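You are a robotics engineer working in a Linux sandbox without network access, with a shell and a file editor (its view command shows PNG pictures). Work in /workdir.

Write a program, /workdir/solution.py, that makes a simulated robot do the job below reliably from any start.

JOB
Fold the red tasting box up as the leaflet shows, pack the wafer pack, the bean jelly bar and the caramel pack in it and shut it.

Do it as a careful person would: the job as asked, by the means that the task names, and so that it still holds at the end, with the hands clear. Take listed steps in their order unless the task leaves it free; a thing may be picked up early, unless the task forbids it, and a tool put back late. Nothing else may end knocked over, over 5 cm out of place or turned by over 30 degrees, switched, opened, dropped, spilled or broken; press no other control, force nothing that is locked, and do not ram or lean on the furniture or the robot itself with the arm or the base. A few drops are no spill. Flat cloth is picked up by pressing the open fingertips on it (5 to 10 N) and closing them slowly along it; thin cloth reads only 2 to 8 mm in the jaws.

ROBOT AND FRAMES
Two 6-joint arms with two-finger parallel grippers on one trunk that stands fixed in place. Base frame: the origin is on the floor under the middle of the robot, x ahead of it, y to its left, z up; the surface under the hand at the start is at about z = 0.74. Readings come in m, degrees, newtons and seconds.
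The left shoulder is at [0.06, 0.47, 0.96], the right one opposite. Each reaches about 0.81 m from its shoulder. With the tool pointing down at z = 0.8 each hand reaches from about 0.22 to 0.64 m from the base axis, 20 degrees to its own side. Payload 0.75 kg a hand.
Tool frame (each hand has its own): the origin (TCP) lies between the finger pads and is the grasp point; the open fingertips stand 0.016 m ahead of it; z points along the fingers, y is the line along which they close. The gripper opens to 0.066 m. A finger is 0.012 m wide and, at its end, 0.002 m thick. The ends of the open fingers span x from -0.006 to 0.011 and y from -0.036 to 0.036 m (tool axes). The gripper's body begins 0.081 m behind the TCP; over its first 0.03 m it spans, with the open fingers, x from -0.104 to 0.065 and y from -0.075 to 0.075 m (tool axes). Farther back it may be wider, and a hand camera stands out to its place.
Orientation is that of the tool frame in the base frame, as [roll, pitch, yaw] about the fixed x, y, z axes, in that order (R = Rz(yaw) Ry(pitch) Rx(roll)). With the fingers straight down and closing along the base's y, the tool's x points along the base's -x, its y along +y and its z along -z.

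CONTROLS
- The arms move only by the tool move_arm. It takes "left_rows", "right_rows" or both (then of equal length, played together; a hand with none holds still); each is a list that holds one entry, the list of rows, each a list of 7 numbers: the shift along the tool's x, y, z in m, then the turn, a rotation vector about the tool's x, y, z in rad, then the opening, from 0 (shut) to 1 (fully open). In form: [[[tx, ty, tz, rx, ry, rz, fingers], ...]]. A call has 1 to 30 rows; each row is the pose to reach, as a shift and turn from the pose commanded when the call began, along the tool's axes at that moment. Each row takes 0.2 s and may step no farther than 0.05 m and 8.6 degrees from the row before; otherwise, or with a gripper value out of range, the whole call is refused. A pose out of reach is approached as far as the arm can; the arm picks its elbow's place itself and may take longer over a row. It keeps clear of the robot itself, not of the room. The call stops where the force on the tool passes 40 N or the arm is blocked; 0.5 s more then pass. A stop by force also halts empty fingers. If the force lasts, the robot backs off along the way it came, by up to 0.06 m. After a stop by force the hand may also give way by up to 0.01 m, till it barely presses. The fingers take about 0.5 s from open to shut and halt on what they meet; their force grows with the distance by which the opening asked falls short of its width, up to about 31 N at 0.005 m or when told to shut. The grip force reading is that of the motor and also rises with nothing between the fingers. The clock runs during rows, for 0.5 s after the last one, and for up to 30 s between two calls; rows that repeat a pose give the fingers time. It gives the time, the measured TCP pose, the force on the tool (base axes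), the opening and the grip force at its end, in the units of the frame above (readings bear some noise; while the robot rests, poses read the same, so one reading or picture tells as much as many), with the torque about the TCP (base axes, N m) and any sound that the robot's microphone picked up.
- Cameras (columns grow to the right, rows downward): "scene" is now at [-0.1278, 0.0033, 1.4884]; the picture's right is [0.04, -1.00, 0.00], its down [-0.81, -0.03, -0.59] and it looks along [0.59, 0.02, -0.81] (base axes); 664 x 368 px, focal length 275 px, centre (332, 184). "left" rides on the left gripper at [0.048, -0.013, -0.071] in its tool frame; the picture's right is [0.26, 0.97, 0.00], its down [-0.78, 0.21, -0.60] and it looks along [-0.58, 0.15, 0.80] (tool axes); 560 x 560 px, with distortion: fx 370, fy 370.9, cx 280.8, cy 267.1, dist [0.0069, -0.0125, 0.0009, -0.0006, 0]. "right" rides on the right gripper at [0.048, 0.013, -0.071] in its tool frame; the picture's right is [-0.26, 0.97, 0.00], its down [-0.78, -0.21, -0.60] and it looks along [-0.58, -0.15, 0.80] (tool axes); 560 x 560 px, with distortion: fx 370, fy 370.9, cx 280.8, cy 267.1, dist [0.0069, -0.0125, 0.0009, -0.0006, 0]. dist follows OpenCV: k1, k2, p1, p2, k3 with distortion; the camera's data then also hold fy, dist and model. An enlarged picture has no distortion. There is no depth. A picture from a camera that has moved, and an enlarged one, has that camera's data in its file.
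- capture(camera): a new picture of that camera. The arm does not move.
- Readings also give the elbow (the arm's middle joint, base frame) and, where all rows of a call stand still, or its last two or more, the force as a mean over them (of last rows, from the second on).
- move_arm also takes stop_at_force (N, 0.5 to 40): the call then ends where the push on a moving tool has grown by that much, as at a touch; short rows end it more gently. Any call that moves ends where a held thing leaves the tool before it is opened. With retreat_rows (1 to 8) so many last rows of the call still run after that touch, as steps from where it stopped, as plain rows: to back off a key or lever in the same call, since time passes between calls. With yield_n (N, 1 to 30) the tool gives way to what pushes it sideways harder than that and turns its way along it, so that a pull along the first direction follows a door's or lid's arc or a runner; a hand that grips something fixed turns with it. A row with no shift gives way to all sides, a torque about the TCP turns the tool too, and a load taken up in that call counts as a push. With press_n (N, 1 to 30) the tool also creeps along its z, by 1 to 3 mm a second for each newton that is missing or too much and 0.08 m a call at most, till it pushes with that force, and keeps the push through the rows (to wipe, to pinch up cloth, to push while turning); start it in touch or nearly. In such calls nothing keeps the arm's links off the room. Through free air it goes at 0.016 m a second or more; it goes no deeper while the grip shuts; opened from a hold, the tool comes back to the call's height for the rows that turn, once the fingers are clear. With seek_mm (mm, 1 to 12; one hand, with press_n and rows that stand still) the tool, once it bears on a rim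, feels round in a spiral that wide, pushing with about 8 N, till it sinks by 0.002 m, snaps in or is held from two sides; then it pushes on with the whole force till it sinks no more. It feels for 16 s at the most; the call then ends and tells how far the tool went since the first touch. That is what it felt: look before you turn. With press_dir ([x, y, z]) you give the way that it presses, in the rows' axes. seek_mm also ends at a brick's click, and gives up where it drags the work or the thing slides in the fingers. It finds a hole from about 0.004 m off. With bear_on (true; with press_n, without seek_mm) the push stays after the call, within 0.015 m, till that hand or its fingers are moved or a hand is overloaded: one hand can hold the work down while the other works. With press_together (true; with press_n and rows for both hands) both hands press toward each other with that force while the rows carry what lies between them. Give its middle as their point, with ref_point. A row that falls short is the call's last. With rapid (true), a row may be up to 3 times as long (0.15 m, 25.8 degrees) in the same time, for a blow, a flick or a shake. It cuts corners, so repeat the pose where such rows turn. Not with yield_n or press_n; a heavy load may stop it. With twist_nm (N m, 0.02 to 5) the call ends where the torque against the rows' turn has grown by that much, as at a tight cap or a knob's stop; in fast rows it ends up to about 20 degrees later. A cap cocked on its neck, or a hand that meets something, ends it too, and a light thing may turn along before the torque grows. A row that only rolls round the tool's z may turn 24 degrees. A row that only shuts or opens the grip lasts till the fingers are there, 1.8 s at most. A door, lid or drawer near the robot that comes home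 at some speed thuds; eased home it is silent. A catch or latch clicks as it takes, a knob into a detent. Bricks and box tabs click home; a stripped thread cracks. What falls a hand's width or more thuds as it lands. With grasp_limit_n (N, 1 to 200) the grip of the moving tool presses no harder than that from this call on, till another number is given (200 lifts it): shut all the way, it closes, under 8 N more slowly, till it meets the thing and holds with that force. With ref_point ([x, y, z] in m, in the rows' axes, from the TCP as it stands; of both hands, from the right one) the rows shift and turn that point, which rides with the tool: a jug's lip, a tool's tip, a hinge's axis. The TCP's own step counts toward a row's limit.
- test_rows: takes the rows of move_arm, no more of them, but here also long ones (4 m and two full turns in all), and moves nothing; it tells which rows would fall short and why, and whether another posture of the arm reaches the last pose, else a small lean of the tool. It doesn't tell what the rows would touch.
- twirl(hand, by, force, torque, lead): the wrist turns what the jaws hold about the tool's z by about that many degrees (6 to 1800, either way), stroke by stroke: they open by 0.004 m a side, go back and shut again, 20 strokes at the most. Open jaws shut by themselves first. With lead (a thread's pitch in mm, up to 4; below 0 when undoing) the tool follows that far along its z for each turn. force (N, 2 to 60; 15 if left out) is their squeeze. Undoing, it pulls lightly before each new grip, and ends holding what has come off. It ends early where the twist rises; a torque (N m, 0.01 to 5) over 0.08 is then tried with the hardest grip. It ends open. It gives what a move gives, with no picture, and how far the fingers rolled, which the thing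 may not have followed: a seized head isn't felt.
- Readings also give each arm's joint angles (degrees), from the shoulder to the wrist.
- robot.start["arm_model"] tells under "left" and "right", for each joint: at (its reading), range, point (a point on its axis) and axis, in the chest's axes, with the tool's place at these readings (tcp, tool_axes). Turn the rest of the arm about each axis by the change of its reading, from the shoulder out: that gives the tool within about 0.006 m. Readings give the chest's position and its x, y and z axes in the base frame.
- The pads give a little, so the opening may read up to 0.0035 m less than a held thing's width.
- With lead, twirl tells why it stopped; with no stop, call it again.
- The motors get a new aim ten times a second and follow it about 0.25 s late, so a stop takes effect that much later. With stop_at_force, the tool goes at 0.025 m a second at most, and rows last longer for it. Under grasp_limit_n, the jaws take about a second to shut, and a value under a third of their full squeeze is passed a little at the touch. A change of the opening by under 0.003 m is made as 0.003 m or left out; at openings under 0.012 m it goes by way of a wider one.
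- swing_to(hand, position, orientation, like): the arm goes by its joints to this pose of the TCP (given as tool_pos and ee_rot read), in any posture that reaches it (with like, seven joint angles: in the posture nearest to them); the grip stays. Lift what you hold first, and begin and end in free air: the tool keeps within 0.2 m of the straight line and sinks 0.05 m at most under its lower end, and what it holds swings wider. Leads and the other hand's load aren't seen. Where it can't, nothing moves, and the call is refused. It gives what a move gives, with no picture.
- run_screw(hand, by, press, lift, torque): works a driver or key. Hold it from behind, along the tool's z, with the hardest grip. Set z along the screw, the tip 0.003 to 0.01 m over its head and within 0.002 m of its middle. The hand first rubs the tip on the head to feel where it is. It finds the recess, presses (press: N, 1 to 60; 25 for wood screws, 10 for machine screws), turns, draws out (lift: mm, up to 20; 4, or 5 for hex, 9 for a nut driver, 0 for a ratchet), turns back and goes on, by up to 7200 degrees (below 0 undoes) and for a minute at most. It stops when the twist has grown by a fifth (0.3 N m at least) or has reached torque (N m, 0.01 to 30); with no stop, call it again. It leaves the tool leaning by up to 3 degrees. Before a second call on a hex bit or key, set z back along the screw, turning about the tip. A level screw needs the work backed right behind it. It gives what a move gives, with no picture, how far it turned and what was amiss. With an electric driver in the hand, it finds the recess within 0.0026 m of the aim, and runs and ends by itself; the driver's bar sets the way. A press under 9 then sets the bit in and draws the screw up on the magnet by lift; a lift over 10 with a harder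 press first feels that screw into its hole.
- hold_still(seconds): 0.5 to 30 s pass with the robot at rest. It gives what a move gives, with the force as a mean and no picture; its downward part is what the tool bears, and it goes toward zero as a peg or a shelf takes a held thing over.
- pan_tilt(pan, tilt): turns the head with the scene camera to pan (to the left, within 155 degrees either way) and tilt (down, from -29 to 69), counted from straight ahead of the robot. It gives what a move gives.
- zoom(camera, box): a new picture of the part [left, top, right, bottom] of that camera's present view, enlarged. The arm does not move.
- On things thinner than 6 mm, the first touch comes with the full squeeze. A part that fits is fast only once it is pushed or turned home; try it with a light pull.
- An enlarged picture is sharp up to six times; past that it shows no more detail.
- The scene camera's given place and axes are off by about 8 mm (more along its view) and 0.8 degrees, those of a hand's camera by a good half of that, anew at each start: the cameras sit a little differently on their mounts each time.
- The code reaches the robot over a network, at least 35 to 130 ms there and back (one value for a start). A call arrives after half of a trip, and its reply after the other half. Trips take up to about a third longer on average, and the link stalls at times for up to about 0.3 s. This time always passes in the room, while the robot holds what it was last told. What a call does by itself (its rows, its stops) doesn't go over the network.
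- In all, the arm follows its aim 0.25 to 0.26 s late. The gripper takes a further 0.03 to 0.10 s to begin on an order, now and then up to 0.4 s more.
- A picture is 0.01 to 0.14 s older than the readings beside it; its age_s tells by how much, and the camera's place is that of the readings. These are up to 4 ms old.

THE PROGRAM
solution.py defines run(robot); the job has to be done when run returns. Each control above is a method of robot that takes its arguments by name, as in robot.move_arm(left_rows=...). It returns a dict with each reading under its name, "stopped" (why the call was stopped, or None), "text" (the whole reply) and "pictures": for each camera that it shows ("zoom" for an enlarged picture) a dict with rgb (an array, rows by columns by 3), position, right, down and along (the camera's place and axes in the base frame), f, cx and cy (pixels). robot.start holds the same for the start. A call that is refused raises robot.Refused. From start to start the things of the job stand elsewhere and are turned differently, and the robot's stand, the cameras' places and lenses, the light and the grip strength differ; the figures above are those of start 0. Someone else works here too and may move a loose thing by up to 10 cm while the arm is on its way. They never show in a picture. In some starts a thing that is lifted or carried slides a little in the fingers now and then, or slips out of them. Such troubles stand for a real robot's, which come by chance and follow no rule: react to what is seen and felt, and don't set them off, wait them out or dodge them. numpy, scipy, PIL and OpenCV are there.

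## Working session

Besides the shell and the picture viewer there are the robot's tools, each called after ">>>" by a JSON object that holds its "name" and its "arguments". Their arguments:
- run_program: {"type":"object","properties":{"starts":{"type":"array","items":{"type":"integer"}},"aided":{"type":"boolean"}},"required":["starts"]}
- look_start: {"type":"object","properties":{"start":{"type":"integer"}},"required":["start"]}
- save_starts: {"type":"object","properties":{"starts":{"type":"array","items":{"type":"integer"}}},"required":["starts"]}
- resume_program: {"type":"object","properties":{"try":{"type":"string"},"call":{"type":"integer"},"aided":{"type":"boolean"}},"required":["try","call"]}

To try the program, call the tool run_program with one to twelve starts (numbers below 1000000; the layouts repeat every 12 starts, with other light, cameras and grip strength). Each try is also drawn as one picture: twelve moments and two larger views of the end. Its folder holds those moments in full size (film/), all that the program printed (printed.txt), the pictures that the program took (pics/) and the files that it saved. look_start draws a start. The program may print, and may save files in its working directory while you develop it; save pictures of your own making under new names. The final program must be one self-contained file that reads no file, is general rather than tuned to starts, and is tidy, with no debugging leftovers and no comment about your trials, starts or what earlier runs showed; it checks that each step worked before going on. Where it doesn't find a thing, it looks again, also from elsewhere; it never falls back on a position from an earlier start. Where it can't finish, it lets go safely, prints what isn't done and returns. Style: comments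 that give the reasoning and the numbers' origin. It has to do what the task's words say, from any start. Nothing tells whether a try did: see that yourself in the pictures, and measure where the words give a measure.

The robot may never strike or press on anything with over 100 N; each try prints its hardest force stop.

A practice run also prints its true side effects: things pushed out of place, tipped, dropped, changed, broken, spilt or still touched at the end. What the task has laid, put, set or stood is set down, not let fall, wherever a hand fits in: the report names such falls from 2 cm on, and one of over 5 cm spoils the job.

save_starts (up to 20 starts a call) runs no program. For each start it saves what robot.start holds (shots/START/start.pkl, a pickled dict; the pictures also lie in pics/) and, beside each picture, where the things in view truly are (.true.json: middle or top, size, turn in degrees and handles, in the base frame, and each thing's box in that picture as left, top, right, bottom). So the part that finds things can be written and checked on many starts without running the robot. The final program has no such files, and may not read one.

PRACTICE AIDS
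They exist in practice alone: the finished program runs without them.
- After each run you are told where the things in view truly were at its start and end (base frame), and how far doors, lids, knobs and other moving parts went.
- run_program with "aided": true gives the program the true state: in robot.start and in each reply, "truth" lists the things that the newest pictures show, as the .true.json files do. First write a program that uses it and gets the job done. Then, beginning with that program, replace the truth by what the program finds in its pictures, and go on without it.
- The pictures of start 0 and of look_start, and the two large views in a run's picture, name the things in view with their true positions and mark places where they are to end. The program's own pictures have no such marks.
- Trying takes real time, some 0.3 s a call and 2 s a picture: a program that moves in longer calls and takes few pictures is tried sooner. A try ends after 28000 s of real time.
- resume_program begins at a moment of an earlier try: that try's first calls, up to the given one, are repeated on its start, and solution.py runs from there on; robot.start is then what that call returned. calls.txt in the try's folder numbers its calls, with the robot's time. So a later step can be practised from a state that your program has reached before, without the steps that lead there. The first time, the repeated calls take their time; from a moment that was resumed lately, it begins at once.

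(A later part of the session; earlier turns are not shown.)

```bash
cd /workdir && cat src/00_head* src/10_arm*
```

```text
"""Fold the red tasting box from its flat blank, pack three sweets in it and shut it.

The hands lie up to 25 mm from their readings, so they are first calibrated on the
blank itself, whose outline is known. After that every step is the same loop: park
the hands, measure the box's place and creases in the scene camera, act, measure
again, and repeat the step if it has not taken.

Lengths are in metres in the base frame and in millimetres in the box's frame.
Angles are in degrees, joint angles in radians, forces in newtons.
"""
import copy
import re
from dataclasses import dataclass, field, replace

import cv2
import numpy as np
from scipy import ndimage
from scipy.optimize import least_squares
from scipy.spatial.transform import Rotation

X, Y, Z = np.eye(3)
MM = 0.001
TABLE = 0.740
HANDS = ("left", "right")


class Hitch(Exception):
    """A step cannot go on: the hands withdraw, and it is tried again after a new look."""


class GiveUp(Exception):
    """The job cannot be finished."""


# ---------------------------------------------------------------- geometry

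def unit(v):
    return np.asarray(v, float) / np.linalg.norm(v)


def rotation(vector):
    return cv2.Rodrigues(np.asarray(vector, float))[0]


def rotation_vector(R):
    return Rotation.from_matrix(R).as_rotvec()


def turned(axis, degrees):
    return rotation(np.asarray(axis) * np.radians(degrees))


def toward(a, b, degrees):
    """The direction a, swung by that angle toward the direction b at right angles to it."""
    return a * np.cos(np.radians(degrees)) + b * np.sin(np.radians(degrees))


def tool(z, y):
    """The tool's orientation with the fingers along z, closing as nearly as may be along y."""
    z = unit(z)
    y = unit(y - z * (y @ z))
    return np.column_stack([np.cross(y, z), y, z])


def between(start, end, share):
    return {crease: start[crease] + share * (end[crease] - start[crease]) for crease in end}


def steps(start, end, by):
    """Crease angles on the way from start to end, at most `by` degrees apart."""
    n = 1 + int(max(abs(end[crease] - start[crease]) for crease in end) / by)
    return [between(start, end, i / n) for i in range(1, n + 1)]


# ---------------------------------------------------------------- arms

# Link lengths, joint ranges and signs are those of robot.start["arm_model"].
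SHOULDER = {"left": np.array([0.06, 0.47, 0.96]), "right": np.array([0.06, -0.47, 0.96])}
JOINT_SIGN = {"left": np.array([-1, 1, 1, -1, 1, -1]), "right": np.ones(6)}
UPPER_ARM, ELBOW_OFFSET, FOREARM, WRIST_TO_TCP = 0.30594, np.radians(11.31), 0.300, 0.1997
# Poses keep 3 degrees inside the ranges (and the elbow bent), which leaves room to push.
JOINT_LOW = np.radians([-172, -101, 24, -172, 0, -172])
JOINT_HIGH = np.radians([172, 67, 175, 172, 123, 172])
JOINT_SPARE = np.radians(2.8)
WRIST_TO_TOOL = np.array([[0, 0, 1.0], [0, 1, 0], [-1, 0, 0]])
TIP = 0.016         # the fingertips stand this far ahead of the TCP
FULL_GAP = 0.066
# The joints are springs with dry friction. Both are measured from how far the readings
# trail the commands; the commands are advanced by as much, and by the wanted load.
JOINT_FRICTION = np.radians([0.2, 0.68, 0.44, 0.12, 0.12, 0.18])
JOINT_STIFFNESS = np.array([78, 215, 205, 50, 75, 13.0])    # N m per radian
# Here the hands are out of the scene camera's view and above a raised lid.
PARKING = {"left": np.array([0.30, 0.47, 1.0]), "right": np.array([0.30, -0.45, 1.0])}


def forward(hand, q):
    """The TCP, the tool's axes, and a point and the direction of each joint's axis."""
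    shoulder = SHOULDER[hand]
    waist = rotation(Z * q[0])
    elbow = shoulder + UPPER_ARM * waist @ rotation(Y * (q[1] + ELBOW_OFFSET)) @ Z
    forearm = waist @ rotation(Y * (q[1] + q[2] - np.pi / 2))
    wrist = elbow + FOREARM * forearm[:, 0]
    rolled = forearm @ rotation(X * q[3])
    flange = rolled @ rotation(Y * q[4]) @ rotation(X * q[5])
    points = np.array([shoulder, shoulder, elbow, wrist, wrist, wrist])
    axes = np.array([Z, waist[:, 1], waist[:, 1], forearm[:, 0], rolled[:, 1], flange[:, 0]])
    return wrist + WRIST_TO_TCP * flange[:, 0], flange @ WRIST_TO_TOOL, points, axes


def inverse(hand, p, R):
    """The joint angles for a pose, elbow up; None if the arm is too short."""
    wrist = p - WRIST_TO_TCP * R[:, 2] - SHOULDER[hand]
    radius, distance = np.hypot(*wrist[:2]), np.linalg.norm(wrist)
    cosine = (UPPER_ARM ** 2 + distance ** 2 - FOREARM ** 2) / (2 * UPPER_ARM * distance)
    if abs(cosine) > 1:
        return None
    waist = np.arctan2(wrist[1], wrist[0])
    upper = np.arctan2(radius, wrist[2]) - np.arccos(cosine)
    pitch = np.arctan2(UPPER_ARM * np.cos(upper) - wrist[2], radius - UPPER_ARM * np.sin(upper))
    M = (rotation(Z * waist) @ rotation(Y * pitch)).T @ R @ WRIST_TO_TOOL.T
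    shoulder = upper - ELBOW_OFFSET
    return np.array([waist, shoulder, pitch - shoulder + np.pi / 2, np.arctan2(M[1, 0], -M[2, 0]),
                     np.arccos(np.clip(M[0, 0], -1, 1)), np.arctan2(M[0, 1], M[0, 2])])


def sag(hand, q):
    """How far each joint sinks under the arm's own weight (factors fitted to the readings)."""
    _, R, points, axes = forward(hand, q)
    gripper = 0.55 * R[:, 2] - 0.12 * R[:, 0]
    levers = [0 * Z, 2.55 * (points[3] - points[1]) + 0.15 * gripper,
              1.5 * (points[3] - points[2]) + 0.15 * gripper, 1.1 * gripper, 0.9 * gripper, 0.1 * R[:, 0]]
    return np.radians(np.sum(axes * np.cross(levers, -Z), axis=1))


def true_pose(hand, q, errors):
    """The tool's pose at these readings, given joint offsets and the shift and turn of the base."""
    p, R = forward(hand, q + errors[:6])[:2]
    base = rotation(errors[9:12])
    return SHOULDER[hand] + base @ (p - SHOULDER[hand]) + errors[6:9], base @ R


@dataclass
class Pose:
    """A hand's true pose and opening, and the force that it is to exert.

    The force acts at the tip of the finger on the tool's +y or -y side, or midway (side 0).
    """
    p: np.ndarray
    R: np.ndarray
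    gap: float
    side: float = 0
    force: np.ndarray = field(default_factory=lambda: np.zeros(3))

    @classmethod
    def with_tip(cls, tip, R, gap, side=0):
        return cls(tip - TIP * R[:, 2] - side * gap / 2 * R[:, 1], R, gap, side)

    def tip(self, side=0):
        return self.p + TIP * self.R[:, 2] + side * self.gap / 2 * self.R[:, 1]

    def moved(self, shift):
        return replace(self, p=self.p + shift)

    def backed(self, distance):
        return self.moved(-distance * self.R[:, 2])

    def opened(self, gap):
        return replace(self, gap=gap)

    def pushing(self, force):
        return replace(self, force=force * np.ones(3))

    def rows_to(self, end, step, turn):
        """The number of rows to `end`, of at most `step` metres and `turn` degrees each."""
        angle = np.degrees(np.linalg.norm(rotation_vector(self.R.T @ end.R)))
        return 1 + int(max(np.linalg.norm(end.p - self.p) / step, angle / turn))

    def blend(self, end, share):
        def mix(a, b):
            return a + (b - a) * share
        R = self.R @ rotation(share * rotation_vector(self.R.T @ end.R))
        return Pose(mix(self.p, end.p), R, mix(self.gap, end.gap), mix(self.side, end.side),
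                    mix(self.force, end.force))


def in_rows(starts, stations, step, turn):
    """Even rows of poses, one for each hand, that lead through all the stations."""
    rows = []
    for ends in stations:
        n = max(a.rows_to(b, step, turn) for a, b in zip(starts, ends))
        rows += [[a.blend(b, i / n) for a, b in zip(starts, ends)] for i in range(1, n + 1)]
        starts = ends
    return rows


class Arm:
    """Turns true poses into the commands that take one soft arm there."""

    def __init__(self, hand):
        self.hand = hand
        self.errors = np.zeros(12)

    def restart(self, read, gap):
        """Take the pose that is read as the one commanded, as the robot does after a stop."""
        self.command = Pose(*read, gap)
        self.q = inverse(self.hand, *read)
        self.goal = Pose(*true_pose(self.hand, self.q, self.errors), gap)
        self.friction, self.load, self.trim = np.zeros((3, 6))

    def joints_for(self, pose):
        """Readings for this pose. Just out of reach, the hand leans back about its fingertips."""
        shoulder, base = SHOULDER[self.hand], rotation(self.errors[9:12])
        tip = shoulder + base.T @ (pose.tip() - self.errors[6:9] - shoulder)
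        axis = unit(np.cross(pose.R[:, 2], tip - shoulder))
        for lean in np.arange(0, 30, 0.5):
            R = base.T @ turned(axis, lean) @ pose.R
            q = inverse(self.hand, tip - TIP * R[:, 2], R)
            if q is not None:
                q = q - self.errors[:6]
                # At the end of its range the hand's roll may fall a few degrees short.
                q[5] = np.clip(q[5], JOINT_LOW[5], JOINT_HIGH[5])
                if np.all(q >= JOINT_LOW) and np.all(q <= JOINT_HIGH):
                    return q
        raise Hitch(f"the {self.hand} hand cannot reach {np.round(pose.p, 2)}")

    def aim(self, pose):
        """The joint command for the next pose on the way."""
        q = self.joints_for(pose)
        p, R, points, axes = forward(self.hand, q)
        tip = p + TIP * R[:, 2] + pose.side * pose.gap / 2 * R[:, 1]
        load = np.cross(axes, tip - points) @ pose.force / JOINT_STIFFNESS
        # Friction opposes a joint's motion; in a joint that stands still, a change of its load.
        for change in (2 * (load - self.load), 4 * (q - self.q)):
            self.friction = np.clip(self.friction + change, -JOINT_FRICTION, JOINT_FRICTION)
        self.q, self.load, self.goal = q, load, pose
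        command = q - sag(self.hand, q) + self.friction + self.trim + load
        return np.clip(command, JOINT_LOW - JOINT_SPARE, JOINT_HIGH + JOINT_SPARE)


class Rig:
    """Both arms, moved in true poses."""

    def __init__(self, robot):
        self.robot = robot
        self.reply = robot.start
        self.clicks = 0
        self.arms = {hand: Arm(hand) for hand in HANDS}
        self.restart()

    def restart(self, hands=HANDS):
        for hand in hands:
            self.arms[hand].restart(self.read(hand), self.width(hand))

    def call(self, control, **arguments):
        try:
            reply = getattr(self.robot, control)(**arguments)
        except self.robot.Refused as refusal:
            raise Hitch(f"{control} was refused: {refusal}") from None
        if "left_tool_pos" in reply:
            self.reply = reply
        self.clicks += str(reply.get("heard")).count("click")
        return reply

    def read(self, hand):
        angles = self.reply[hand + "_ee_rot"]
        return (np.array(self.reply[hand + "_tool_pos"]),
                Rotation.from_euler("xyz", angles, degrees=True).as_matrix())

    def joints(self, hand):
        return inverse(hand, *self.read(hand))

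    def width(self, hand):
        return self.reply[hand + "_grip_width"]

    def grip_force(self, hand):
        return self.reply[hand + "_gripper_force"]

    def pose(self, hand):
        """Where the hand has truly got to."""
        return Pose(*true_pose(hand, self.joints(hand), self.arms[hand].errors), self.width(hand))

    def goal(self, hand):
        return self.arms[hand].goal

    def wait(self, seconds):
        self.call("hold_still", seconds=seconds)

    def swing(self, hand, pose):
        """Go to a pose in free air by the joints; the opening stays."""
        arm = self.arms[hand]
        arm.trim = np.zeros(6)
        try:
            q = arm.aim(pose.opened(arm.goal.gap))
            arm.command = Pose(*forward(hand, q)[:2], arm.goal.gap)
            angles = Rotation.from_matrix(arm.command.R).as_euler("xyz", degrees=True)
            # The readings list seven joints, of which the third is fixed.
            like = np.insert(np.degrees(q * JOINT_SIGN[hand]), 2, 0)
            reply = self.call("swing_to", hand=hand, position=arm.command.p.tolist(),
                              orientation=angles.tolist(), like=like.tolist())
            if reply["stopped"]:
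                raise Hitch(reply["stopped"])
        except Hitch:
            self.restart([hand])
            raise

    def move(self, left=None, right=None, step=0.025, turn=6.0, **options):
        """Take one or both hands through lists of poses (of equal length), in straight lines."""
        paths = {hand: path for hand, path in zip(HANDS, (left, right)) if path}
        saved = copy.deepcopy(self.arms)
        try:
            commands = self.plan(paths, step, turn)
        except Hitch:
            self.arms = saved
            raise
        while commands:
            # A row may step by 0.05 m and 8.6 degrees, with the advance for the load.
            commands = in_rows([self.arms[hand].command for hand in paths], commands, 0.048, 8.4)
            commands = commands[self.send(list(paths), commands[:30], options):]

    def plan(self, paths, step, turn):
        arms = [self.arms[hand] for hand in paths]
        return [[Pose(*forward(arm.hand, arm.aim(pose))[:2], pose.gap) for arm, pose in zip(arms, poses)]
                for poses in in_rows([arm.goal for arm in arms], zip(*paths.values()), step, turn)]

    def send(self, hands, commands, options):
        """Play rows of commands; return how many of them are done."""
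        rows, starts = {}, [self.arms[hand].command for hand in hands]
        for hand, start, column in zip(hands, starts, zip(*commands)):
            rows[hand + "_rows"] = [[[*(start.R.T @ (c.p - start.p)).tolist(),
                                      *rotation_vector(start.R.T @ c.R).tolist(),
                                      float(np.clip(c.gap / FULL_GAP, 0, 1))] for c in column]]
            self.arms[hand].command = column[-1]
        reply = self.call("move_arm", **rows, **options)
        lost = re.search(r"row (\d+) \((\w+) hand\): the held thing left", reply["stopped"] or "")
        if lost and self.goal(lost[2]).gap > 0:
            # An open finger's load has ended, which the robot took for a lost grip.
            for hand in hands:
                self.arms[hand].command = Pose(*self.read(hand), self.width(hand))
            return int(lost[1]) - 1
        if reply["stopped"]:
            self.restart(hands)
            raise Hitch(reply["stopped"])
        short = re.search(r"row (\d+): ([^;)]*)", " ".join(reply[key] for key in reply if "out of reach" in key))
        if short:
            # The call has ended between that row and the one before.
            self.restart(hands)
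            for hand, before, after in zip(hands, *[starts, *commands][int(short[1]) - 1:][:2]):
                self.arms[hand].command = before.blend(after, 0.5)
            raise Hitch(short[2])
        return len(commands)

    def move_hand(self, hand, *path, **options):
        self.move(**{hand: path}, **options)

    def settle(self, hand):
        """Add what an unloaded arm still lacks of its goal to the commands that follow."""
        arm = self.arms[hand]
        arm.trim = np.clip(arm.trim + arm.q - self.joints(hand), -0.03, 0.03)

    def overhead(self, hand, pose, height):
        """A pose at that height above the given one, drawn toward the shoulder to be in reach."""
        inward = unit((SHOULDER[hand] - pose.p) * [1, 1, 0])
        return pose.moved(0.03 * inward + max(0, height - pose.p[2]) * Z).pushing(0)

    def is_parked(self, hand):
        return np.linalg.norm(self.goal(hand).p - PARKING[hand]) < 0.01

    def park(self, hand, height=0.89):
        """Rise above the box, then swing to the parking place."""
        pose = self.goal(hand)
        if not self.is_parked(hand):
            if pose.p[2] < height - 0.005:
                self.move_hand(hand, self.overhead(hand, pose, height), step=0.03)
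            self.swing(hand, Pose(PARKING[hand], tool(-Z, Y), pose.gap))
```

```bash
cd /workdir && cat src/20_box* src/45_bench*
```

```text
# ---------------------------------------------------------------- the box

# The blank's cutting pattern, measured on rectified pictures. Its frame has the origin in
# the middle of the floor, v toward the lid and u across; "near" is the side at -u.
def symmetric(half):
    return half + mirrored(half)


def mirrored(outline):
    return [(-u, v) for u, v in outline[::-1]]


HALF_CARD = 1.5     # the card is 3 mm thick
SIDE = [(91.5, -78.2), (140.8, -78.2), (140.8, 78.2), (91.5, 78.2)]
BACK_EAR = [(95, 78.2), (138.8, 78.2), (138.8, 113.3), (129, 133.3), (95, 133.3)]
FRONT_EAR = [(95, -78.2), (95, -137.8), (129, -137.8), (138.8, -118.5), (138.8, -78.2)]
WING = [(87.1, 136.7), (94.6, 138), (103.5, 143.3), (111.6, 152.7), (120.5, 166.7), (128, 181),
        (128, 260.3), (87.1, 276.3)]
INNER_WALL = [(32.5, -183.8), (34.5, -186.6), (66.5, -186.6), (68.5, -183.8), (86.5, -183.8), (89, -137.5)]
SLOT = [(32, -77.7), (69, -77.7), (69, -72.7), (32, -72.7)]
# name: the panel that it hangs on, a point on the crease, the axis it folds about, its outline
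PANELS = {
    "floor": (None, None, None, symmetric([(91.5, -81.5), (91.5, 81.5)])),
    "near side": ("floor", (-91.5, 0), Y, mirrored(SIDE)),
    "far side": ("floor", (91.5, 0), -Y, SIDE),
    "near back ear": ("near side", (0, 78.2), X, mirrored(BACK_EAR)),
    "far back ear": ("far side", (0, 78.2), X, BACK_EAR),
    "near front ear": ("near side", (0, -78.2), -X, mirrored(FRONT_EAR)),
    "far front ear": ("far side", (0, -78.2), -X, FRONT_EAR),
    "front": ("floor", (0, -81.5), -X, symmetric([(93, -130.6), (93, -81.5)])),
    "rim": ("front", (0, -130.6), -X, symmetric([(89.3, -137.5), (89.3, -130.6)])),
    "inner": ("rim", (0, -137.5), -X, symmetric(INNER_WALL)),
    "back": ("floor", (0, 81.5), X, symmetric([(92, 81.5), (92, 130.6)])),
    "lid": ("back", (0, 130.6), X, symmetric([(87.4, 130.6), (87.4, 283.6)])),
    "near wing": ("lid", (-87.1, 0), Y, mirrored(WING)),
    "far wing": ("lid", (87.1, 0), -Y, WING),
    "flap": ("lid", (0, 283.6), X, symmetric([(82.3, 283.6), (70.6, 324)])),
}
CREASES = list(PANELS)[1:]
# The angles that the front wall, once its tabs are home, holds these creases at.
LOCKED_TRAY = {"near side": 89.5, "far side": 89.5, "near front ear": 89.5, "far front ear": 89.5,
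               "front": 89.5, "rim": 80.5, "inner": 98.5}


def at_rest(bent_to):
    """The angle that a crease springs back to: it yields at 12 degrees and, held for some
    seconds, keeps 63 % of the rest. An upright wall has to be bent to about 145 degrees."""
    return max(0.0, 0.63 * (bent_to - 12))


class Box:
    """The floor's pose and the angle of each crease (0 is flat)."""

    def __init__(self, x, y, yaw, angles=None):
        self.p = np.array([x, y, TABLE + HALF_CARD * MM])
        self.R = turned(Z, yaw)
        self.angles = dict(angles or dict.fromkeys(CREASES, 0.0))

    @property
    def place(self):
        return np.array([*self.p[:2], np.degrees(np.arctan2(self.R[1, 0], self.R[0, 0]))])

    def __getitem__(self, crease):
        return self.angles[crease]

    def folded(self, angles):
        other = copy.copy(self)
        other.angles = {**self.angles, **angles}
        return other

    def tilted(self, degrees):
        """The box tipped up about the foot of its front wall."""
        other, foot, turn = self.folded({}), self.at(0, -82, -HALF_CARD), turned(self.R[:, 0], degrees)
        other.R, other.p = turn @ self.R, foot + turn @ (self.p - foot)
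        return other

    def frames(self):
        """For each panel, the turn and shift that take its place in the pattern to the room."""
        frames = {"floor": (self.R, self.p)}
        for name in CREASES:
            parent, point, axis, _ = PANELS[name]
            R, p = frames[parent]
            fold, pivot = turned(axis, self.angles[name]), np.array([*point, 0]) * MM
            frames[name] = (R @ fold, p + R @ (pivot - fold @ pivot))
        return frames

    def at(self, u, v, height=0.0, panel="floor"):
        R, p = self.frames()[panel]
        return p + R @ np.array([u, v, height]) * MM

    def distance_to(self, other):
        """How far the front or the end of the lid is from its place in the other box."""
        return max(np.linalg.norm(self.at(0, v) - other.at(0, v)) for v in (-100, 250))


# ---------------------------------------------------------------- ways of touching the box

OTHER = {"left": "right", "right": "left"}
# The four long edges of a finger, in mm from the middle of its tip: x, away from the other finger, z.
FINGER = np.vstack([np.linspace((6 * x, tip, 0), (22 * x, root, -51), 52)
                    for x in (-1, 1) for tip, root in ((0, 5), (2.5, 27))])


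def pressing(box, u, v, camera, lean=0, gap=0.05, height=HALF_CARD):
    """Both fingertips set down on the box. The hand leans away from its camera's side."""
    z = toward(-Z, camera, lean)
    tip = box.at(u, v, height + 6 * np.sin(np.radians(abs(lean))))
    return Pose.with_tip(tip, tool(z, np.cross(z, camera)), gap)


def against(pose, side, box, panel):
    """The pose, shifted square to a panel until one finger touches the panel's outer face."""
    R, p = box.frames()[panel]
    _, v, height = ((pose.tip(side) + FINGER * [1, side, 1] @ pose.R.T * MM - p) @ R / MM).T
    extent = np.array(PANELS[panel][3])[:, 1]
    over = (v > extent.min()) & (v < extent.max())
    return pose.moved(-(height[over].max() + HALF_CARD) * MM * R[:, 2])


@dataclass
class Pinch:
    """A grip that rides with a panel: its point (mm), the fingers' direction and their closing line."""
    panel: str
    point: tuple
    into: np.ndarray
    across: np.ndarray

    def at(self, box, gap=0.0):
        R = box.frames()[self.panel][0]
        return Pose(box.at(*self.point, self.panel), tool(R @ self.into, R @ self.across), gap)


class Pad:
    """The pad of one open finger, set against a panel's free edge to push the panel up.

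    The hand is tilted by 6 degrees, so that the idle finger is clear of the card.
    """

    def __init__(self, box, panel, point, direction, camera, lean=0):
        self.box, self.panel, self.point, self.direction = box, panel, point, direction
        self.outward = box.R @ direction
        self.side = np.sign(np.cross(Z, self.outward) @ camera)
        self.down = toward(-Z, -self.outward, 6)
        self.R = tool(toward(self.down, camera, lean), self.side * toward(self.outward, -Z, 6))

    def edge(self, angles):
        """The edge's lower corner, the direction from the crease to it, and the panel's normal."""
        box = self.box.folded(angles)
        R = box.frames()[self.panel][0]
        return box.at(*self.point, -HALF_CARD, self.panel), R @ self.direction, R[:, 2]

    def slope(self, angles):
        along = self.edge(angles)[1]
        return (np.degrees(np.arctan2(along[2], along @ self.outward)) + 45) % 360 - 45

    def force(self, angles, lengthwise, square):
        _, along, normal = self.edge(angles)
        return square * normal - lengthwise * along

    def at(self, angles, out=0, up=0, wider=0):
        """The finger reaches 12 mm past the edge, or down to the table."""
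        corner, along, _ = self.edge(angles)
        slope, table = self.slope(angles), TABLE + 0.005 * abs(self.R[2, 0])
        tip = corner + self.down * min(0.012, corner[2] - table) if slope < 84 else corner - 0.012 * along
        # The jaws narrow as the panel comes over, to stay clear of the other hand.
        gap = np.interp(slope, (50, 110), (0.045, 0.014)) + wider * MM
        return Pose.with_tip(tip + (out * self.outward + up * Z) * MM, self.R, gap, self.side)

    def carried(self, start, angles, turn):
        """The finger stays on the edge as it met it at the start, and turns by that many degrees."""
        pose, turn = self.at(start), turned(np.cross(self.outward, Z), turn)
        return replace(pose, p=self.edge(angles)[0] + turn @ (pose.p - self.edge(start)[0]), R=turn @ pose.R)


class Bench:
    """The robot, what it knows of the box, and the moves that all steps share."""

    def __init__(self, rig, eye, box):
        self.rig, self.eye = rig, eye
        self.box = self.expected = box

    def clear_height(self):
        """The TCP's height for travel: over the walls, or over the lid once that is raised."""
        return 1.0 if max(self.box["back"], self.expected["back"]) > 15 else 0.89

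    def expect(self, angles):
        self.expected = self.box.folded(angles)

    def look(self):
        """Measure the box. It may be as expected, as it was, or between."""
        creases = [name for name in CREASES if self.expected[name] != self.box[name]]
        guesses = [self.expected] if self.expected is self.box else [self.expected, self.box]
        self.box = self.expected = self.eye.measure(guesses, creases)

    def withdraw(self):
        """Let go of everything and get the hands out, whatever they were doing."""
        rig = self.rig
        for way_out in range(6):
            for hand in [hand for hand in HANDS if not rig.is_parked(hand)]:
                pose = rig.goal(hand).pushing(0)
                free = pose.opened(np.clip(rig.width(hand) + 0.008, 0.02, FULL_GAP))
                # Along the fingers first; where the other arm is in the way, homeward or up.
                direction = (-pose.R[:, 2], unit(SHOULDER[hand] - pose.p), Z)[way_out % 3]
                try:
                    rig.move_hand(hand, pose, free, free.moved(0.04 * direction))
                    rig.park(hand, self.clear_height())
                except Hitch:
                    continue
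        if not all(rig.is_parked(hand) for hand in HANDS):
            raise GiveUp("the hands cannot be withdrawn")

    def attempt(self, step, *arguments):
        try:
            step(self, *arguments)
            for hand in HANDS:
                self.rig.park(hand, self.clear_height())
        except Hitch as hitch:
            print(f"{step.__name__}: {hitch}; looking again")
            self.withdraw()
        self.look()

    def enter(self, check=True, **poses):
        """Bring parked hands to poses just short of the box, and see that it is still there."""
        height = self.clear_height()
        for hand, pose in poses.items():
            self.rig.swing(hand, self.rig.overhead(hand, pose, height))
        paths = {hand: [pose.moved(max(0, height - 0.04 - pose.p[2]) * Z), pose] for hand, pose in poses.items()}
        self.rig.move(**paths, step=0.03, grasp_limit_n=200)
        if check and self.eye.has_moved(self.eye.box_view, lambda view: view.redness() > 0.5):
            raise Hitch("the box has been moved")
        for hand in poses:
            self.rig.settle(hand)

    def enter_holding(self, hand, pose, holder, force):
        """Bring one hand to a pose, and hold the box down with the other."""
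        self.enter(**{OTHER[hand]: holder.moved(0.006 * Z), hand: pose})
        self.press(OTHER[hand], holder, force)

    def press(self, hand, pose, force):
        self.rig.move_hand(hand, *(pose.pushing(-share * force * Z) for share in (0, 0.5, 1)), step=0.008)

    def unpress(self, hand):
        pose = self.rig.goal(hand).pushing(0)
        self.rig.move_hand(hand, pose, pose.moved(0.02 * Z), pose.moved(0.07 * Z), step=0.03)

    def braced(self, hand, path, **options):
        """Move one hand while the one that holds the box leans against its push.

        The table's friction takes over half of that push; the soft arm has to take the rest.
        """
        holder = self.rig.goal(OTHER[hand])
        counter = [holder.pushing(holder.force * Z - 0.42 * pose.force * (X + Y)) for pose in path]
        self.rig.move(**{hand: path, OTHER[hand]: counter}, **options)

    def grip(self, hand, pose, force=200):
        self.rig.move_hand(hand, pose)
        self.rig.move_hand(hand, pose.opened(0), grasp_limit_n=force)
        # Pinched card reads 1.8 mm, shut fingers 0.
        if self.rig.width(hand) < 0.0008:
            raise Hitch(f"the {hand} hand has missed its grip")

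    def release(self, hand, gap=0.035, back=0.04):
        pose = self.rig.goal(hand).pushing(0)
        self.rig.move_hand(hand, pose, pose.opened(gap), pose.opened(gap).backed(back))

    def bend(self, hand, pinch, box, start, top, rest, seconds, by=12):
        """Bend a pinched panel, hold it while the crease sets, and ease it back to its rest.

        A panel that snaps back, or is pushed back, loses much of its set.
        """
        self.rig.move_hand(hand, *(pinch.at(box.folded(a)) for a in steps(start, top, by)), turn=8)
        self.rig.wait(seconds)
        self.rig.move_hand(hand, *(pinch.at(box.folded(a)) for a in steps(top, rest, by)), turn=8)
```

```bash
cd /workdir && cat src/50_fold*
```

```text
# ---------------------------------------------------------------- moving the box

# The near side has to be 0.28 m ahead for a hand to get behind it past the robot's trunk.
NEAR_SIDE_PLACE = (0.425, 0.02, 0)
# The left arm has to be bent at the far side, or its joints' friction swamps the feel.
FAR_SIDE_PLACE = (0.355, 0.04, 0)
# Here both hands reach the rest of the box with their fingers upright.
WORK_PLACE = (0.376, 0.015, 0)


def drag(bench, goal):
    """Slide the flat blank under the fingertips of both hands."""
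    paths = {}
    for hand, v in (("left", 230), ("right", -150)):
        start, end = (pressing(box, -20, v, -box.R[:, 0], gap=0.02) for box in (bench.box, goal))
        # The soft arms trail a dragged load by about 6 mm.
        beyond = end.moved(0.006 * unit(end.p - start.p))
        paths[hand] = [start.moved(0.015 * Z), start, start.pushing(-4 * Z), beyond.pushing(-4 * Z),
                       end, end.moved(0.015 * Z)]
    bench.enter(**{hand: path[0] for hand, path in paths.items()})
    bench.rig.move(**paths, step=0.012)


def shift(bench, place):
    """Slide the box to a place: by a side wall if one stands in reach, else under the fingertips."""
    box = bench.box
    goal = bench.expected = Box(*place, box.angles)
    side, s = ("near side", -1) if box.p[0] > 0.35 else ("far side", 1)
    if box[side] < 70:
        drag(bench, goal)
        return
    hand, sign = ("left", 1) if box.p[1] > 0 else ("right", -1)
    pinch, upright = Pinch(side, (138 * s, 0, 0), -s * X, -s * sign * Z), {side: max(88, box[side])}
    if box["lid"] > 25:
        hand, pinch = "right", Pinch("floor", (0, -78, 44), -Z, Y)
    start, end = pinch.at(box.folded(upright), 0.04), pinch.at(goal.folded(upright))
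    bench.enter(**{hand: start.backed(0.025)})
    bench.grip(hand, start)
    bench.rig.move_hand(hand, end, step=0.015, turn=4)
    bench.rig.settle(hand)
    bench.rig.move_hand(hand, end)
    bench.release(hand, back=0.025)


# ---------------------------------------------------------------- pushing panels up

def angles_of(box, creases):
    return {name: box[name] for name in creases}


def sprung_back(start, top):
    return {name: max(start[name], at_rest(angle)) for name, angle in top.items()}


def prise(bench, hand, pad, start, top, turn):
    """Lift a flat panel by the friction of a fingertip on its cut edge; return its new rest.

    No fingertip gets under card that lies flat. The crease resists with 3 to 5 N at the
    edge, which takes a push of some 16 N along the panel, and even so the tip slips off
    at 25 to 30 degrees. The set that remains is enough for a deeper seat the next time.
    """
    rig, seat, inward = bench.rig, pad.at(start), -pad.outward
    push, square, share, goal = 16, 3.5, 0, 0.75
    bench.braced(hand, [pad.at(start, 4, 3), pad.at(start, 3).pushing(-5 * Z)]
                 + [seat.pushing(part * push * inward - 4 * Z) for part in (0.2, 0.6, 1)], step=0.01)
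    low, rise = rig.pose(hand).tip(pad.side)[2], (pad.edge(top)[0] - pad.edge(start)[0])[2]

    def carried(angles, lengthwise, square):
        risen = pad.slope(angles) - pad.slope(start)
        return pad.carried(start, angles, turn * min(30, risen)).pushing(pad.force(angles, lengthwise, square))

    # Under this push the panel buckles about as readily as the arm gives way, so the height
    # has to be felt for, and briskly, as the tip creeps. The gripper reads half of the push.
    for _ in range(5):
        push = min(20, push + 2 * (rig.grip_force(hand) < 6.5))
        bench.braced(hand, [carried(between(start, top, goal), push, square)], step=0.007, turn=8)
        before, share = share, (rig.pose(hand).tip(pad.side)[2] - low) / rise
        if share > 0.82 or rig.grip_force(hand) < 2:
            break
        square += np.clip(6 * (goal - share - 0.15), 0, 2.5)
        goal = max(goal, share + 0.35)
    held = rig.grip_force(hand) > 2
    reached = between(start, top, np.clip(share if held else before, 0, 1.2))
    rig.wait(4)
    rest = sprung_back(start, reached)
    way = steps(reached, rest, 7)
    pushes = held * np.linspace(0.7 * push, 2, len(way))
    eased = [carried(angles, lengthwise, 0) for angles, lengthwise in zip(way, pushes)]
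    bench.braced(hand, eased + [eased[-1].moved(-0.008 * inward).pushing(0), pad.at(rest, 8, 4)], turn=8)
    return rest


def sweep(bench, hand, pad, start, stages, seconds, last_push=3.5):
    """Push a panel that stands off the table through these stages, and ease it back."""
    slope = pad.slope(start)
    # While the panel is low, only friction keeps its edge on the pad.
    push = np.interp(slope, (8, 20, 60), (14, 7, 2))
    bench.braced(hand, [pad.at(start, 10), pad.at(start, 3).pushing(-3 * (slope < 12) * Z),
                        pad.at(start).pushing(-push * pad.outward)], step=0.01)
    way = [angles for a, b in zip([start, *stages], stages) for angles in steps(a, b, 8)]
    path = [pad.at(a).pushing(pad.force(a, np.interp(pad.slope(a), (20, 70), (push, 0)), 3.5)) for a in way]
    bench.braced(hand, path + [path[-1].pushing(pad.force(way[-1], 0, last_push))])
    bench.rig.wait(seconds)
    free = pad.slope(sprung_back(start, way[-1])) - 12
    back = [angles for angles in way[::-1] if pad.slope(angles) > free]
    # The jaws open a little, or the robot would take the load's end for a lost grip.
    bench.braced(hand, [pad.at(angles, wider=4) for angles in back] + [pad.at(back[-1], 6, up, 4) for up in (0, 30)])


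# ---------------------------------------------------------------- the leaflet's steps

def sign_of(panel):
    return -1 if panel.startswith("near") else 1


def fold_side(bench, side):
    """Take a side up in three strokes: off the table, halfway, and as far as its ears let it.

    In one long stroke the edge would ride up the pad, till the finger pushed the wall's foot.
    """
    box, s = bench.box, sign_of(side)
    # The scene camera cannot tell 25 from 50 degrees on the far side; starting low suits both.
    start = {side: box[side] if box[side] > 65 else np.clip(box[side], 0, 22)}
    # The hands lean apart, each toward its own shoulder. The holder is as near to the
    # line of the push as they allow, since a hard push turns a box that is held beside it.
    hand, v, camera, offset = ("left", 40, -box.R[:, 1], 32) if s > 0 else ("right", 0, box.R[:, 1], 25)
    pad = Pad(box, side, (140.8 * s, v), s * X, camera, 15)
    holder = pressing(box, -35 * s, v - s * (offset if box[side] < 20 else 50), -camera, 33, 0.04)
    bench.enter_holding(hand, pad.at(start, 10, 12), holder, 21 if box[side] < 20 else 16)
    if box[side] < 3.5:
        bench.expect({side: 6})
        prise(bench, hand, pad, start, {side: 24}, 0.5)
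    elif box[side] < 20:
        bench.expect({side: 36})
        sweep(bench, hand, pad, start, [{side: 83}], 3)
    else:
        bench.expect({side: 86, side.replace("side", "back ear"): -10, side.replace("side", "front ear"): -10})
        sweep(bench, hand, pad, start, [{side: 148}], 25, last_push=8)
    bench.unpress(OTHER[hand])


def fold_ear(bench, ear):
    """Pinch an ear and turn it in. Its side is held upright by the same grip."""
    box, s = bench.box, sign_of(ear)
    side = ear.split()[0] + " side"
    if "back" in ear:
        hand, k, lean, holder = "left", 1, 0, pressing(box, 0, -60, box.R[:, 1], 33, 0.04)
    else:
        # The lean keeps the right wrist clear of the trunk; the holder has the back ears behind it.
        hand, k, lean, holder = "right", -1, 8, pressing(box, 0, 48, -box.R[:, 1], 20, 0.02)
    pinch = Pinch(ear, (138 * s, 114 * k, 0), toward(-s * X, k * Y, lean), -k * Z)
    start, top, rest = ({side: 88, ear: angle} for angle in (box[ear], 147, at_rest(147)))
    first = pinch.at(box.folded(start), 0.05)
    bench.expect(rest)
    bench.enter_holding(hand, first.backed(0.025), holder, 10)
    bench.grip(hand, first, 20)
    bench.bend(hand, pinch, box, start, top, rest, 8)
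    bench.release(hand, back=0.024)
    bench.unpress(OTHER[hand])


def front_at(*angles):
    return dict(zip(("front", "rim", "inner"), angles))


def front_holder(box):
    return pressing(box, 0, 62, -box.R[:, 1], 15, 0.02)


def raise_front(bench):
    """Push the front wall up by the edge of the inner wall; its three creases share the bend."""
    box = bench.box
    pad, start = Pad(box, "inner", (0, -183.8), -Y, -box.R[:, 0]), angles_of(box, front_at(0, 0, 0))
    stages = [front_at(30, 20, 18), front_at(60, 25, 22), front_at(88, 32, 28)]
    bench.expect(sprung_back(start, stages[-1]))
    bench.enter_holding("right", pad.at(start, 7, 12), front_holder(box), 19)
    if pad.slope(start) < 6:
        start = prise(bench, "right", pad, start, front_at(7, 19, 17), 0.7)
    sweep(bench, "right", pad, start, [a for a in stages if a["front"] > start["front"]], 3)
    bench.unpress("left")


def roll_front(bench):
    """Roll the inner wall over the ears with one finger, then squeeze it home with both."""
    box, rig = bench.box, bench.rig
    V = box.R[:, 1]

    def upright(tilt):
        return tool(toward(-Z, -V, tilt), V)

    def rolling(angles):
        # The finger at +y touches the inner wall 42 mm from its crease. As the wall comes
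        # down, the hand straightens and the other finger closes in on the front wall.
        rolled, state = sum(angles.values()), box.folded(angles)
        tilt = np.interp(rolled, (173, 209, 231, 248), (-25, -15, -5, 2))
        gap = np.interp(rolled, (136, 173, 209, 231, 248), (52, 60, 60, 48, 34)) * MM
        pose = Pose.with_tip(state.at(0, -179.5, 0, "inner"), upright(tilt), gap, 1)
        normal = state.frames()["inner"][0][:, 2]
        return against(pose, 1, state, "inner").pushing(np.interp(rolled, (60, 90, 200), (1, 3, 4.5)) * normal)

    def squeezing(v, tilt):
        return Pose.with_tip(box.at(0, v, 12), upright(tilt), 0)

    # The creases give way one after another: the front's first, the inner wall's last.
    start = angles_of(box, front_at(0, 0, 0))
    stages = [front_at(88, 26, 22), front_at(88, 60, 25), front_at(88, 95, 26), front_at(89, 97, 45)]
    stages = [a for a in stages if sum(a.values()) > sum(start.values())] + [front_at(89, 97, 62)]
    bench.expect(front_at(60, 50, 40))
    if box["front"] < 80:
        touch = rolling(start)
        first = touch.moved(-0.01 * unit(touch.force)).pushing(0)
        bench.enter_holding("right", first.moved(0.02 * Z), front_holder(box), 14)
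        rig.clicks = 0
        rig.move_hand("right", first, *(rolling(angles) for a, b in zip([start, *stages], stages)
                                        for angles in steps(a, b, 9)))
    else:
        first = squeezing(-70, 2).opened(0.05)
        bench.enter_holding("right", first.backed(0.05), front_holder(box), 14)
        rig.move_hand("right", first)
    rig.move_hand("right", *[squeezing(-73, 2).pushing(-4 * V - 3 * Z)] * 3)
    # The tabs jam on the floor just short of their slots; rocking the wall walks them in.
    for _ in range(4):
        for tilt in (-12, 4):
            rig.move_hand("right", *[squeezing(-77, tilt)] * 2, turn=4)
        if rig.clicks >= 2:
            break
    rig.move_hand("right", *[squeezing(-77, 0).pushing(-6 * Z)] * 2)
    if rig.clicks >= 2:
        bench.box = bench.expected = box.folded(LOCKED_TRAY)
    bench.release("right", 0.026, 0.05)
    bench.unpress("left")


WINGS = ("near wing", "far wing")
LID_BEND = 128      # as far as a pinched wing or flap turns before the hand meets the lid


def fold_lid_parts(bench):
    """Tip the box up by its front wall, so that the wings and the flap can be pinched.

    They are too short and stiff to be prised off the table.
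    """
    box, rig = bench.box, bench.rig
    wall, tilt, rest = Pinch("floor", (0, -78, 32), -Z, Y), 35, 0.6 * (LID_BEND - 12)
    parts = [name for name in (*WINGS, "flap") if box[name] < 50]

    def tipped(degrees, angles=()):
        # In the air the lid sags under its own weight.
        sagging = min(1, degrees / 8)
        return box.tilted(degrees).folded({"back": box["back"] - 2 * sagging, "lid": box["lid"] - sagging, **dict(angles)})

    def take(pinch):
        first = pinch.at(tipped(tilt), 0.06)
        rig.park("left")
        bench.enter(check=False, left=first.backed(0.08))
        bench.grip("left", first)

    bench.expect(dict.fromkeys(parts, rest))
    bench.enter(right=wall.at(box, 0.04).backed(0.04))
    bench.grip("right", wall.at(box, 0.04))
    try:
        rig.move_hand("right", *(wall.at(box.tilted(a)).pushing(-3 * Z) for a in range(5, tilt + 1, 5)))
        for wing in set(parts) & set(WINGS):
            s = sign_of(wing)
            pinch = Pinch(wing, (116 * s, 254, 0), toward(-Y, -s * X, 15), -Z)
            take(pinch)
            bench.bend("left", pinch, tipped(tilt), {wing: box[wing]}, {wing: LID_BEND}, {wing: rest}, 5)
            bench.release("left", back=0.09)
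        if "flap" in parts:
            pinch = Pinch("flap", (0, 318, 0), -Y, -Z)
            take(pinch)
            # The box comes down while the flap goes up, which keeps the wrist in its range.
            angles = np.linspace(max(0, box["flap"]), 90, 13)[1:]
            tilts = np.interp(angles, (0, 30, 60, 90), (tilt, 20, 8, 0))
            rig.move(left=[pinch.at(tipped(t, {"flap": a})) for t, a in zip(tilts, angles)],
                     right=[wall.at(box.tilted(t)).pushing(-3 * Z) for t in tilts], turn=8)
            bench.bend("left", pinch, box, {"flap": 90}, {"flap": LID_BEND}, {"flap": rest}, 5)
            bench.release("left")
    except Hitch:
        bench.release("left", FULL_GAP, 0.09)
        raise
    finally:
        now = np.degrees(np.arccos(min(1, -rig.goal("right").R[2, 2])))
        rig.move_hand("right", *(wall.at(box.tilted(a)) for a in np.linspace(now, 0, 8)))
    bench.release("right", 0.04)


def overbend_wing(bench, wing):
    """Press a wing on to 155 degrees, so that it stays just past upright and clears the side."""
    box, s = bench.box, sign_of(wing)
    V = box.R[:, 1]
    pad, start = Pad(box, wing, (128 * s, 225), s * X, -V), angles_of(box, [wing])
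    bench.expect({wing: 92})
    bench.enter_holding("left", pad.at(start, 7, 12), pressing(box, 0, 40, -V, -10), 14)
    sweep(bench, "left", pad, start, [{wing: 155}], 12)
    bench.unpress("right")


def raise_back(bench):
    """Lift the lid by a wing until the back wall is upright. It stays at about half of that."""
    box = bench.box
    pinch = Pinch("near wing", (-120, 210, 0), toward(X, -Y, 50), Z)
    start, top, rest = ({"near wing": 90, "back": angle} for angle in (box["back"], 90, at_rest(90)))
    first = pinch.at(box.folded(start), 0.04)
    # The right hand holds the front wall, well off to the side where the left does not come.
    wall = Pinch("floor", (50, -78, 36), toward(-Z, -X, 10), Y).at(box, 0.03)
    bench.enter(left=first.backed(0.04), right=wall.backed(0.04))
    bench.expect({"back": 40})
    bench.grip("right", wall)
    bench.grip("left", first)
    bench.bend("left", pinch, box, start, top, rest, 10, by=6)
    bench.release("left", back=0.05)
    bench.release("right")


def shut(bench):
    """Push the lid over with the left hand, then tuck the flap in and press with the right.

    The flap has been left short of upright on purpose: sprung against the front wall,
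    it is what keeps the lid down.
    """
    box, rig = bench.box, bench.rig
    U, V, _ = box.R.T

    def pushing_over(angles, out=0):
        # The fingertips slide down the lid as it comes over, to leave its end to the other hand.
        state, R = box.folded(angles), tool(toward(-Z, -V, 40), -U)
        v = np.interp(angles["back"] + angles["lid"], (100, 150), (264, 199))
        if sprung and angles["back"] < 90:
            # Its wings lie on the back ears, and ride over them only if it is pushed at the hinge.
            v = 140
        pose = against(Pose.with_tip(state.at(0, v, 0, "lid"), R, 0.05), 1, state, "lid")
        return pose.moved(-out * MM * state.frames()["lid"][0][:, 2])

    def tucking(lid, flap):
        # One fingertip is on the lid and one on the flap, with their crease between them.
        state = box.folded({"back": 90, "lid": lid, "flap": flap})
        upper, lower = state.at(0, 272.6, -HALF_CARD, "lid"), state.at(0, 306.6, -HALF_CARD, "flap")
        R = tool(np.cross(upper - lower, U) * -np.sign(np.cross(upper - lower, U)[2]), upper - lower)
        return Pose.with_tip(lower, R, np.linalg.norm(upper - lower), -1)

    def closing(lid, tilt, gap):
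        # The lower finger swings clear of the flap and of the front wall.
        state = box.folded({"back": 90, "lid": lid})
        return Pose.with_tip(state.at(0, 271, -HALF_CARD, "lid"), tool(toward(-Z, V, tilt), V), gap, 1)

    # The lid's crease gives way only once the back wall stands against its ears.
    start, flap, sprung = angles_of(box, ("back", "lid")), min(box["flap"], 85), box["lid"] > 25
    stages = [{"back": 89, "lid": min(start["lid"], 48)}, {"back": 90, "lid": max(8, min(start["lid"], 50))},
              {"back": 90, "lid": 63}]
    way = [angles for a, b in zip([start, *stages], stages) for angles in steps(a, b, 5)]
    rim = Pose.with_tip(box.at(0, -77, 52.5), tool(V - Z, V), 0.004, -1)
    bench.enter_holding("left", pushing_over(start, 12).moved(0.03 * Z), rim, 10)
    bench.expect({"back": 88, "lid": 94, "flap": 86})
    rig.move_hand("left", pushing_over(start, 12), *map(pushing_over, way))
    rig.move_hand("right", rim, rim.backed(0.03), rim.backed(0.03).moved(0.05 * Z - 0.02 * V).opened(0.02),
                  tucking(62, flap).backed(0.03), tucking(62, flap).backed(0.008), tucking(65, flap), turn=5)
    # With the lid held by the right hand, the left goes to hold the box at its back edge.
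    free, back_edge = pushing_over(way[-1], 15), pressing(box, 0, 82, -V, 26, height=48.4)
    rig.move_hand("left", free, free.moved(0.06 * V), back_edge.moved(0.012 * Z))
    rig.settle("left")
    bench.press("left", back_edge, 12)
    for lid, flap, force in ((66, flap + 12, 1.5), (68, 95, 2.5), (70, 110, 3), (74, 110, 3), (79, 106, 3)):
        rig.move_hand("right", *[tucking(lid, flap).pushing(force * V)] * 2, turn=4)
    for pose, force in ((closing(82, 35, 0.028), 1.5), (closing(85, 15, 0.045), 3),
                        (closing(90, 15, 0.045), 5), (closing(91, 15, 0.045), 9)):
        rig.move_hand("right", *[pose.pushing(-force * Z)] * 2, turn=5)
    rig.wait(20)
    bench.unpress("left")
    bench.unpress("right")
```

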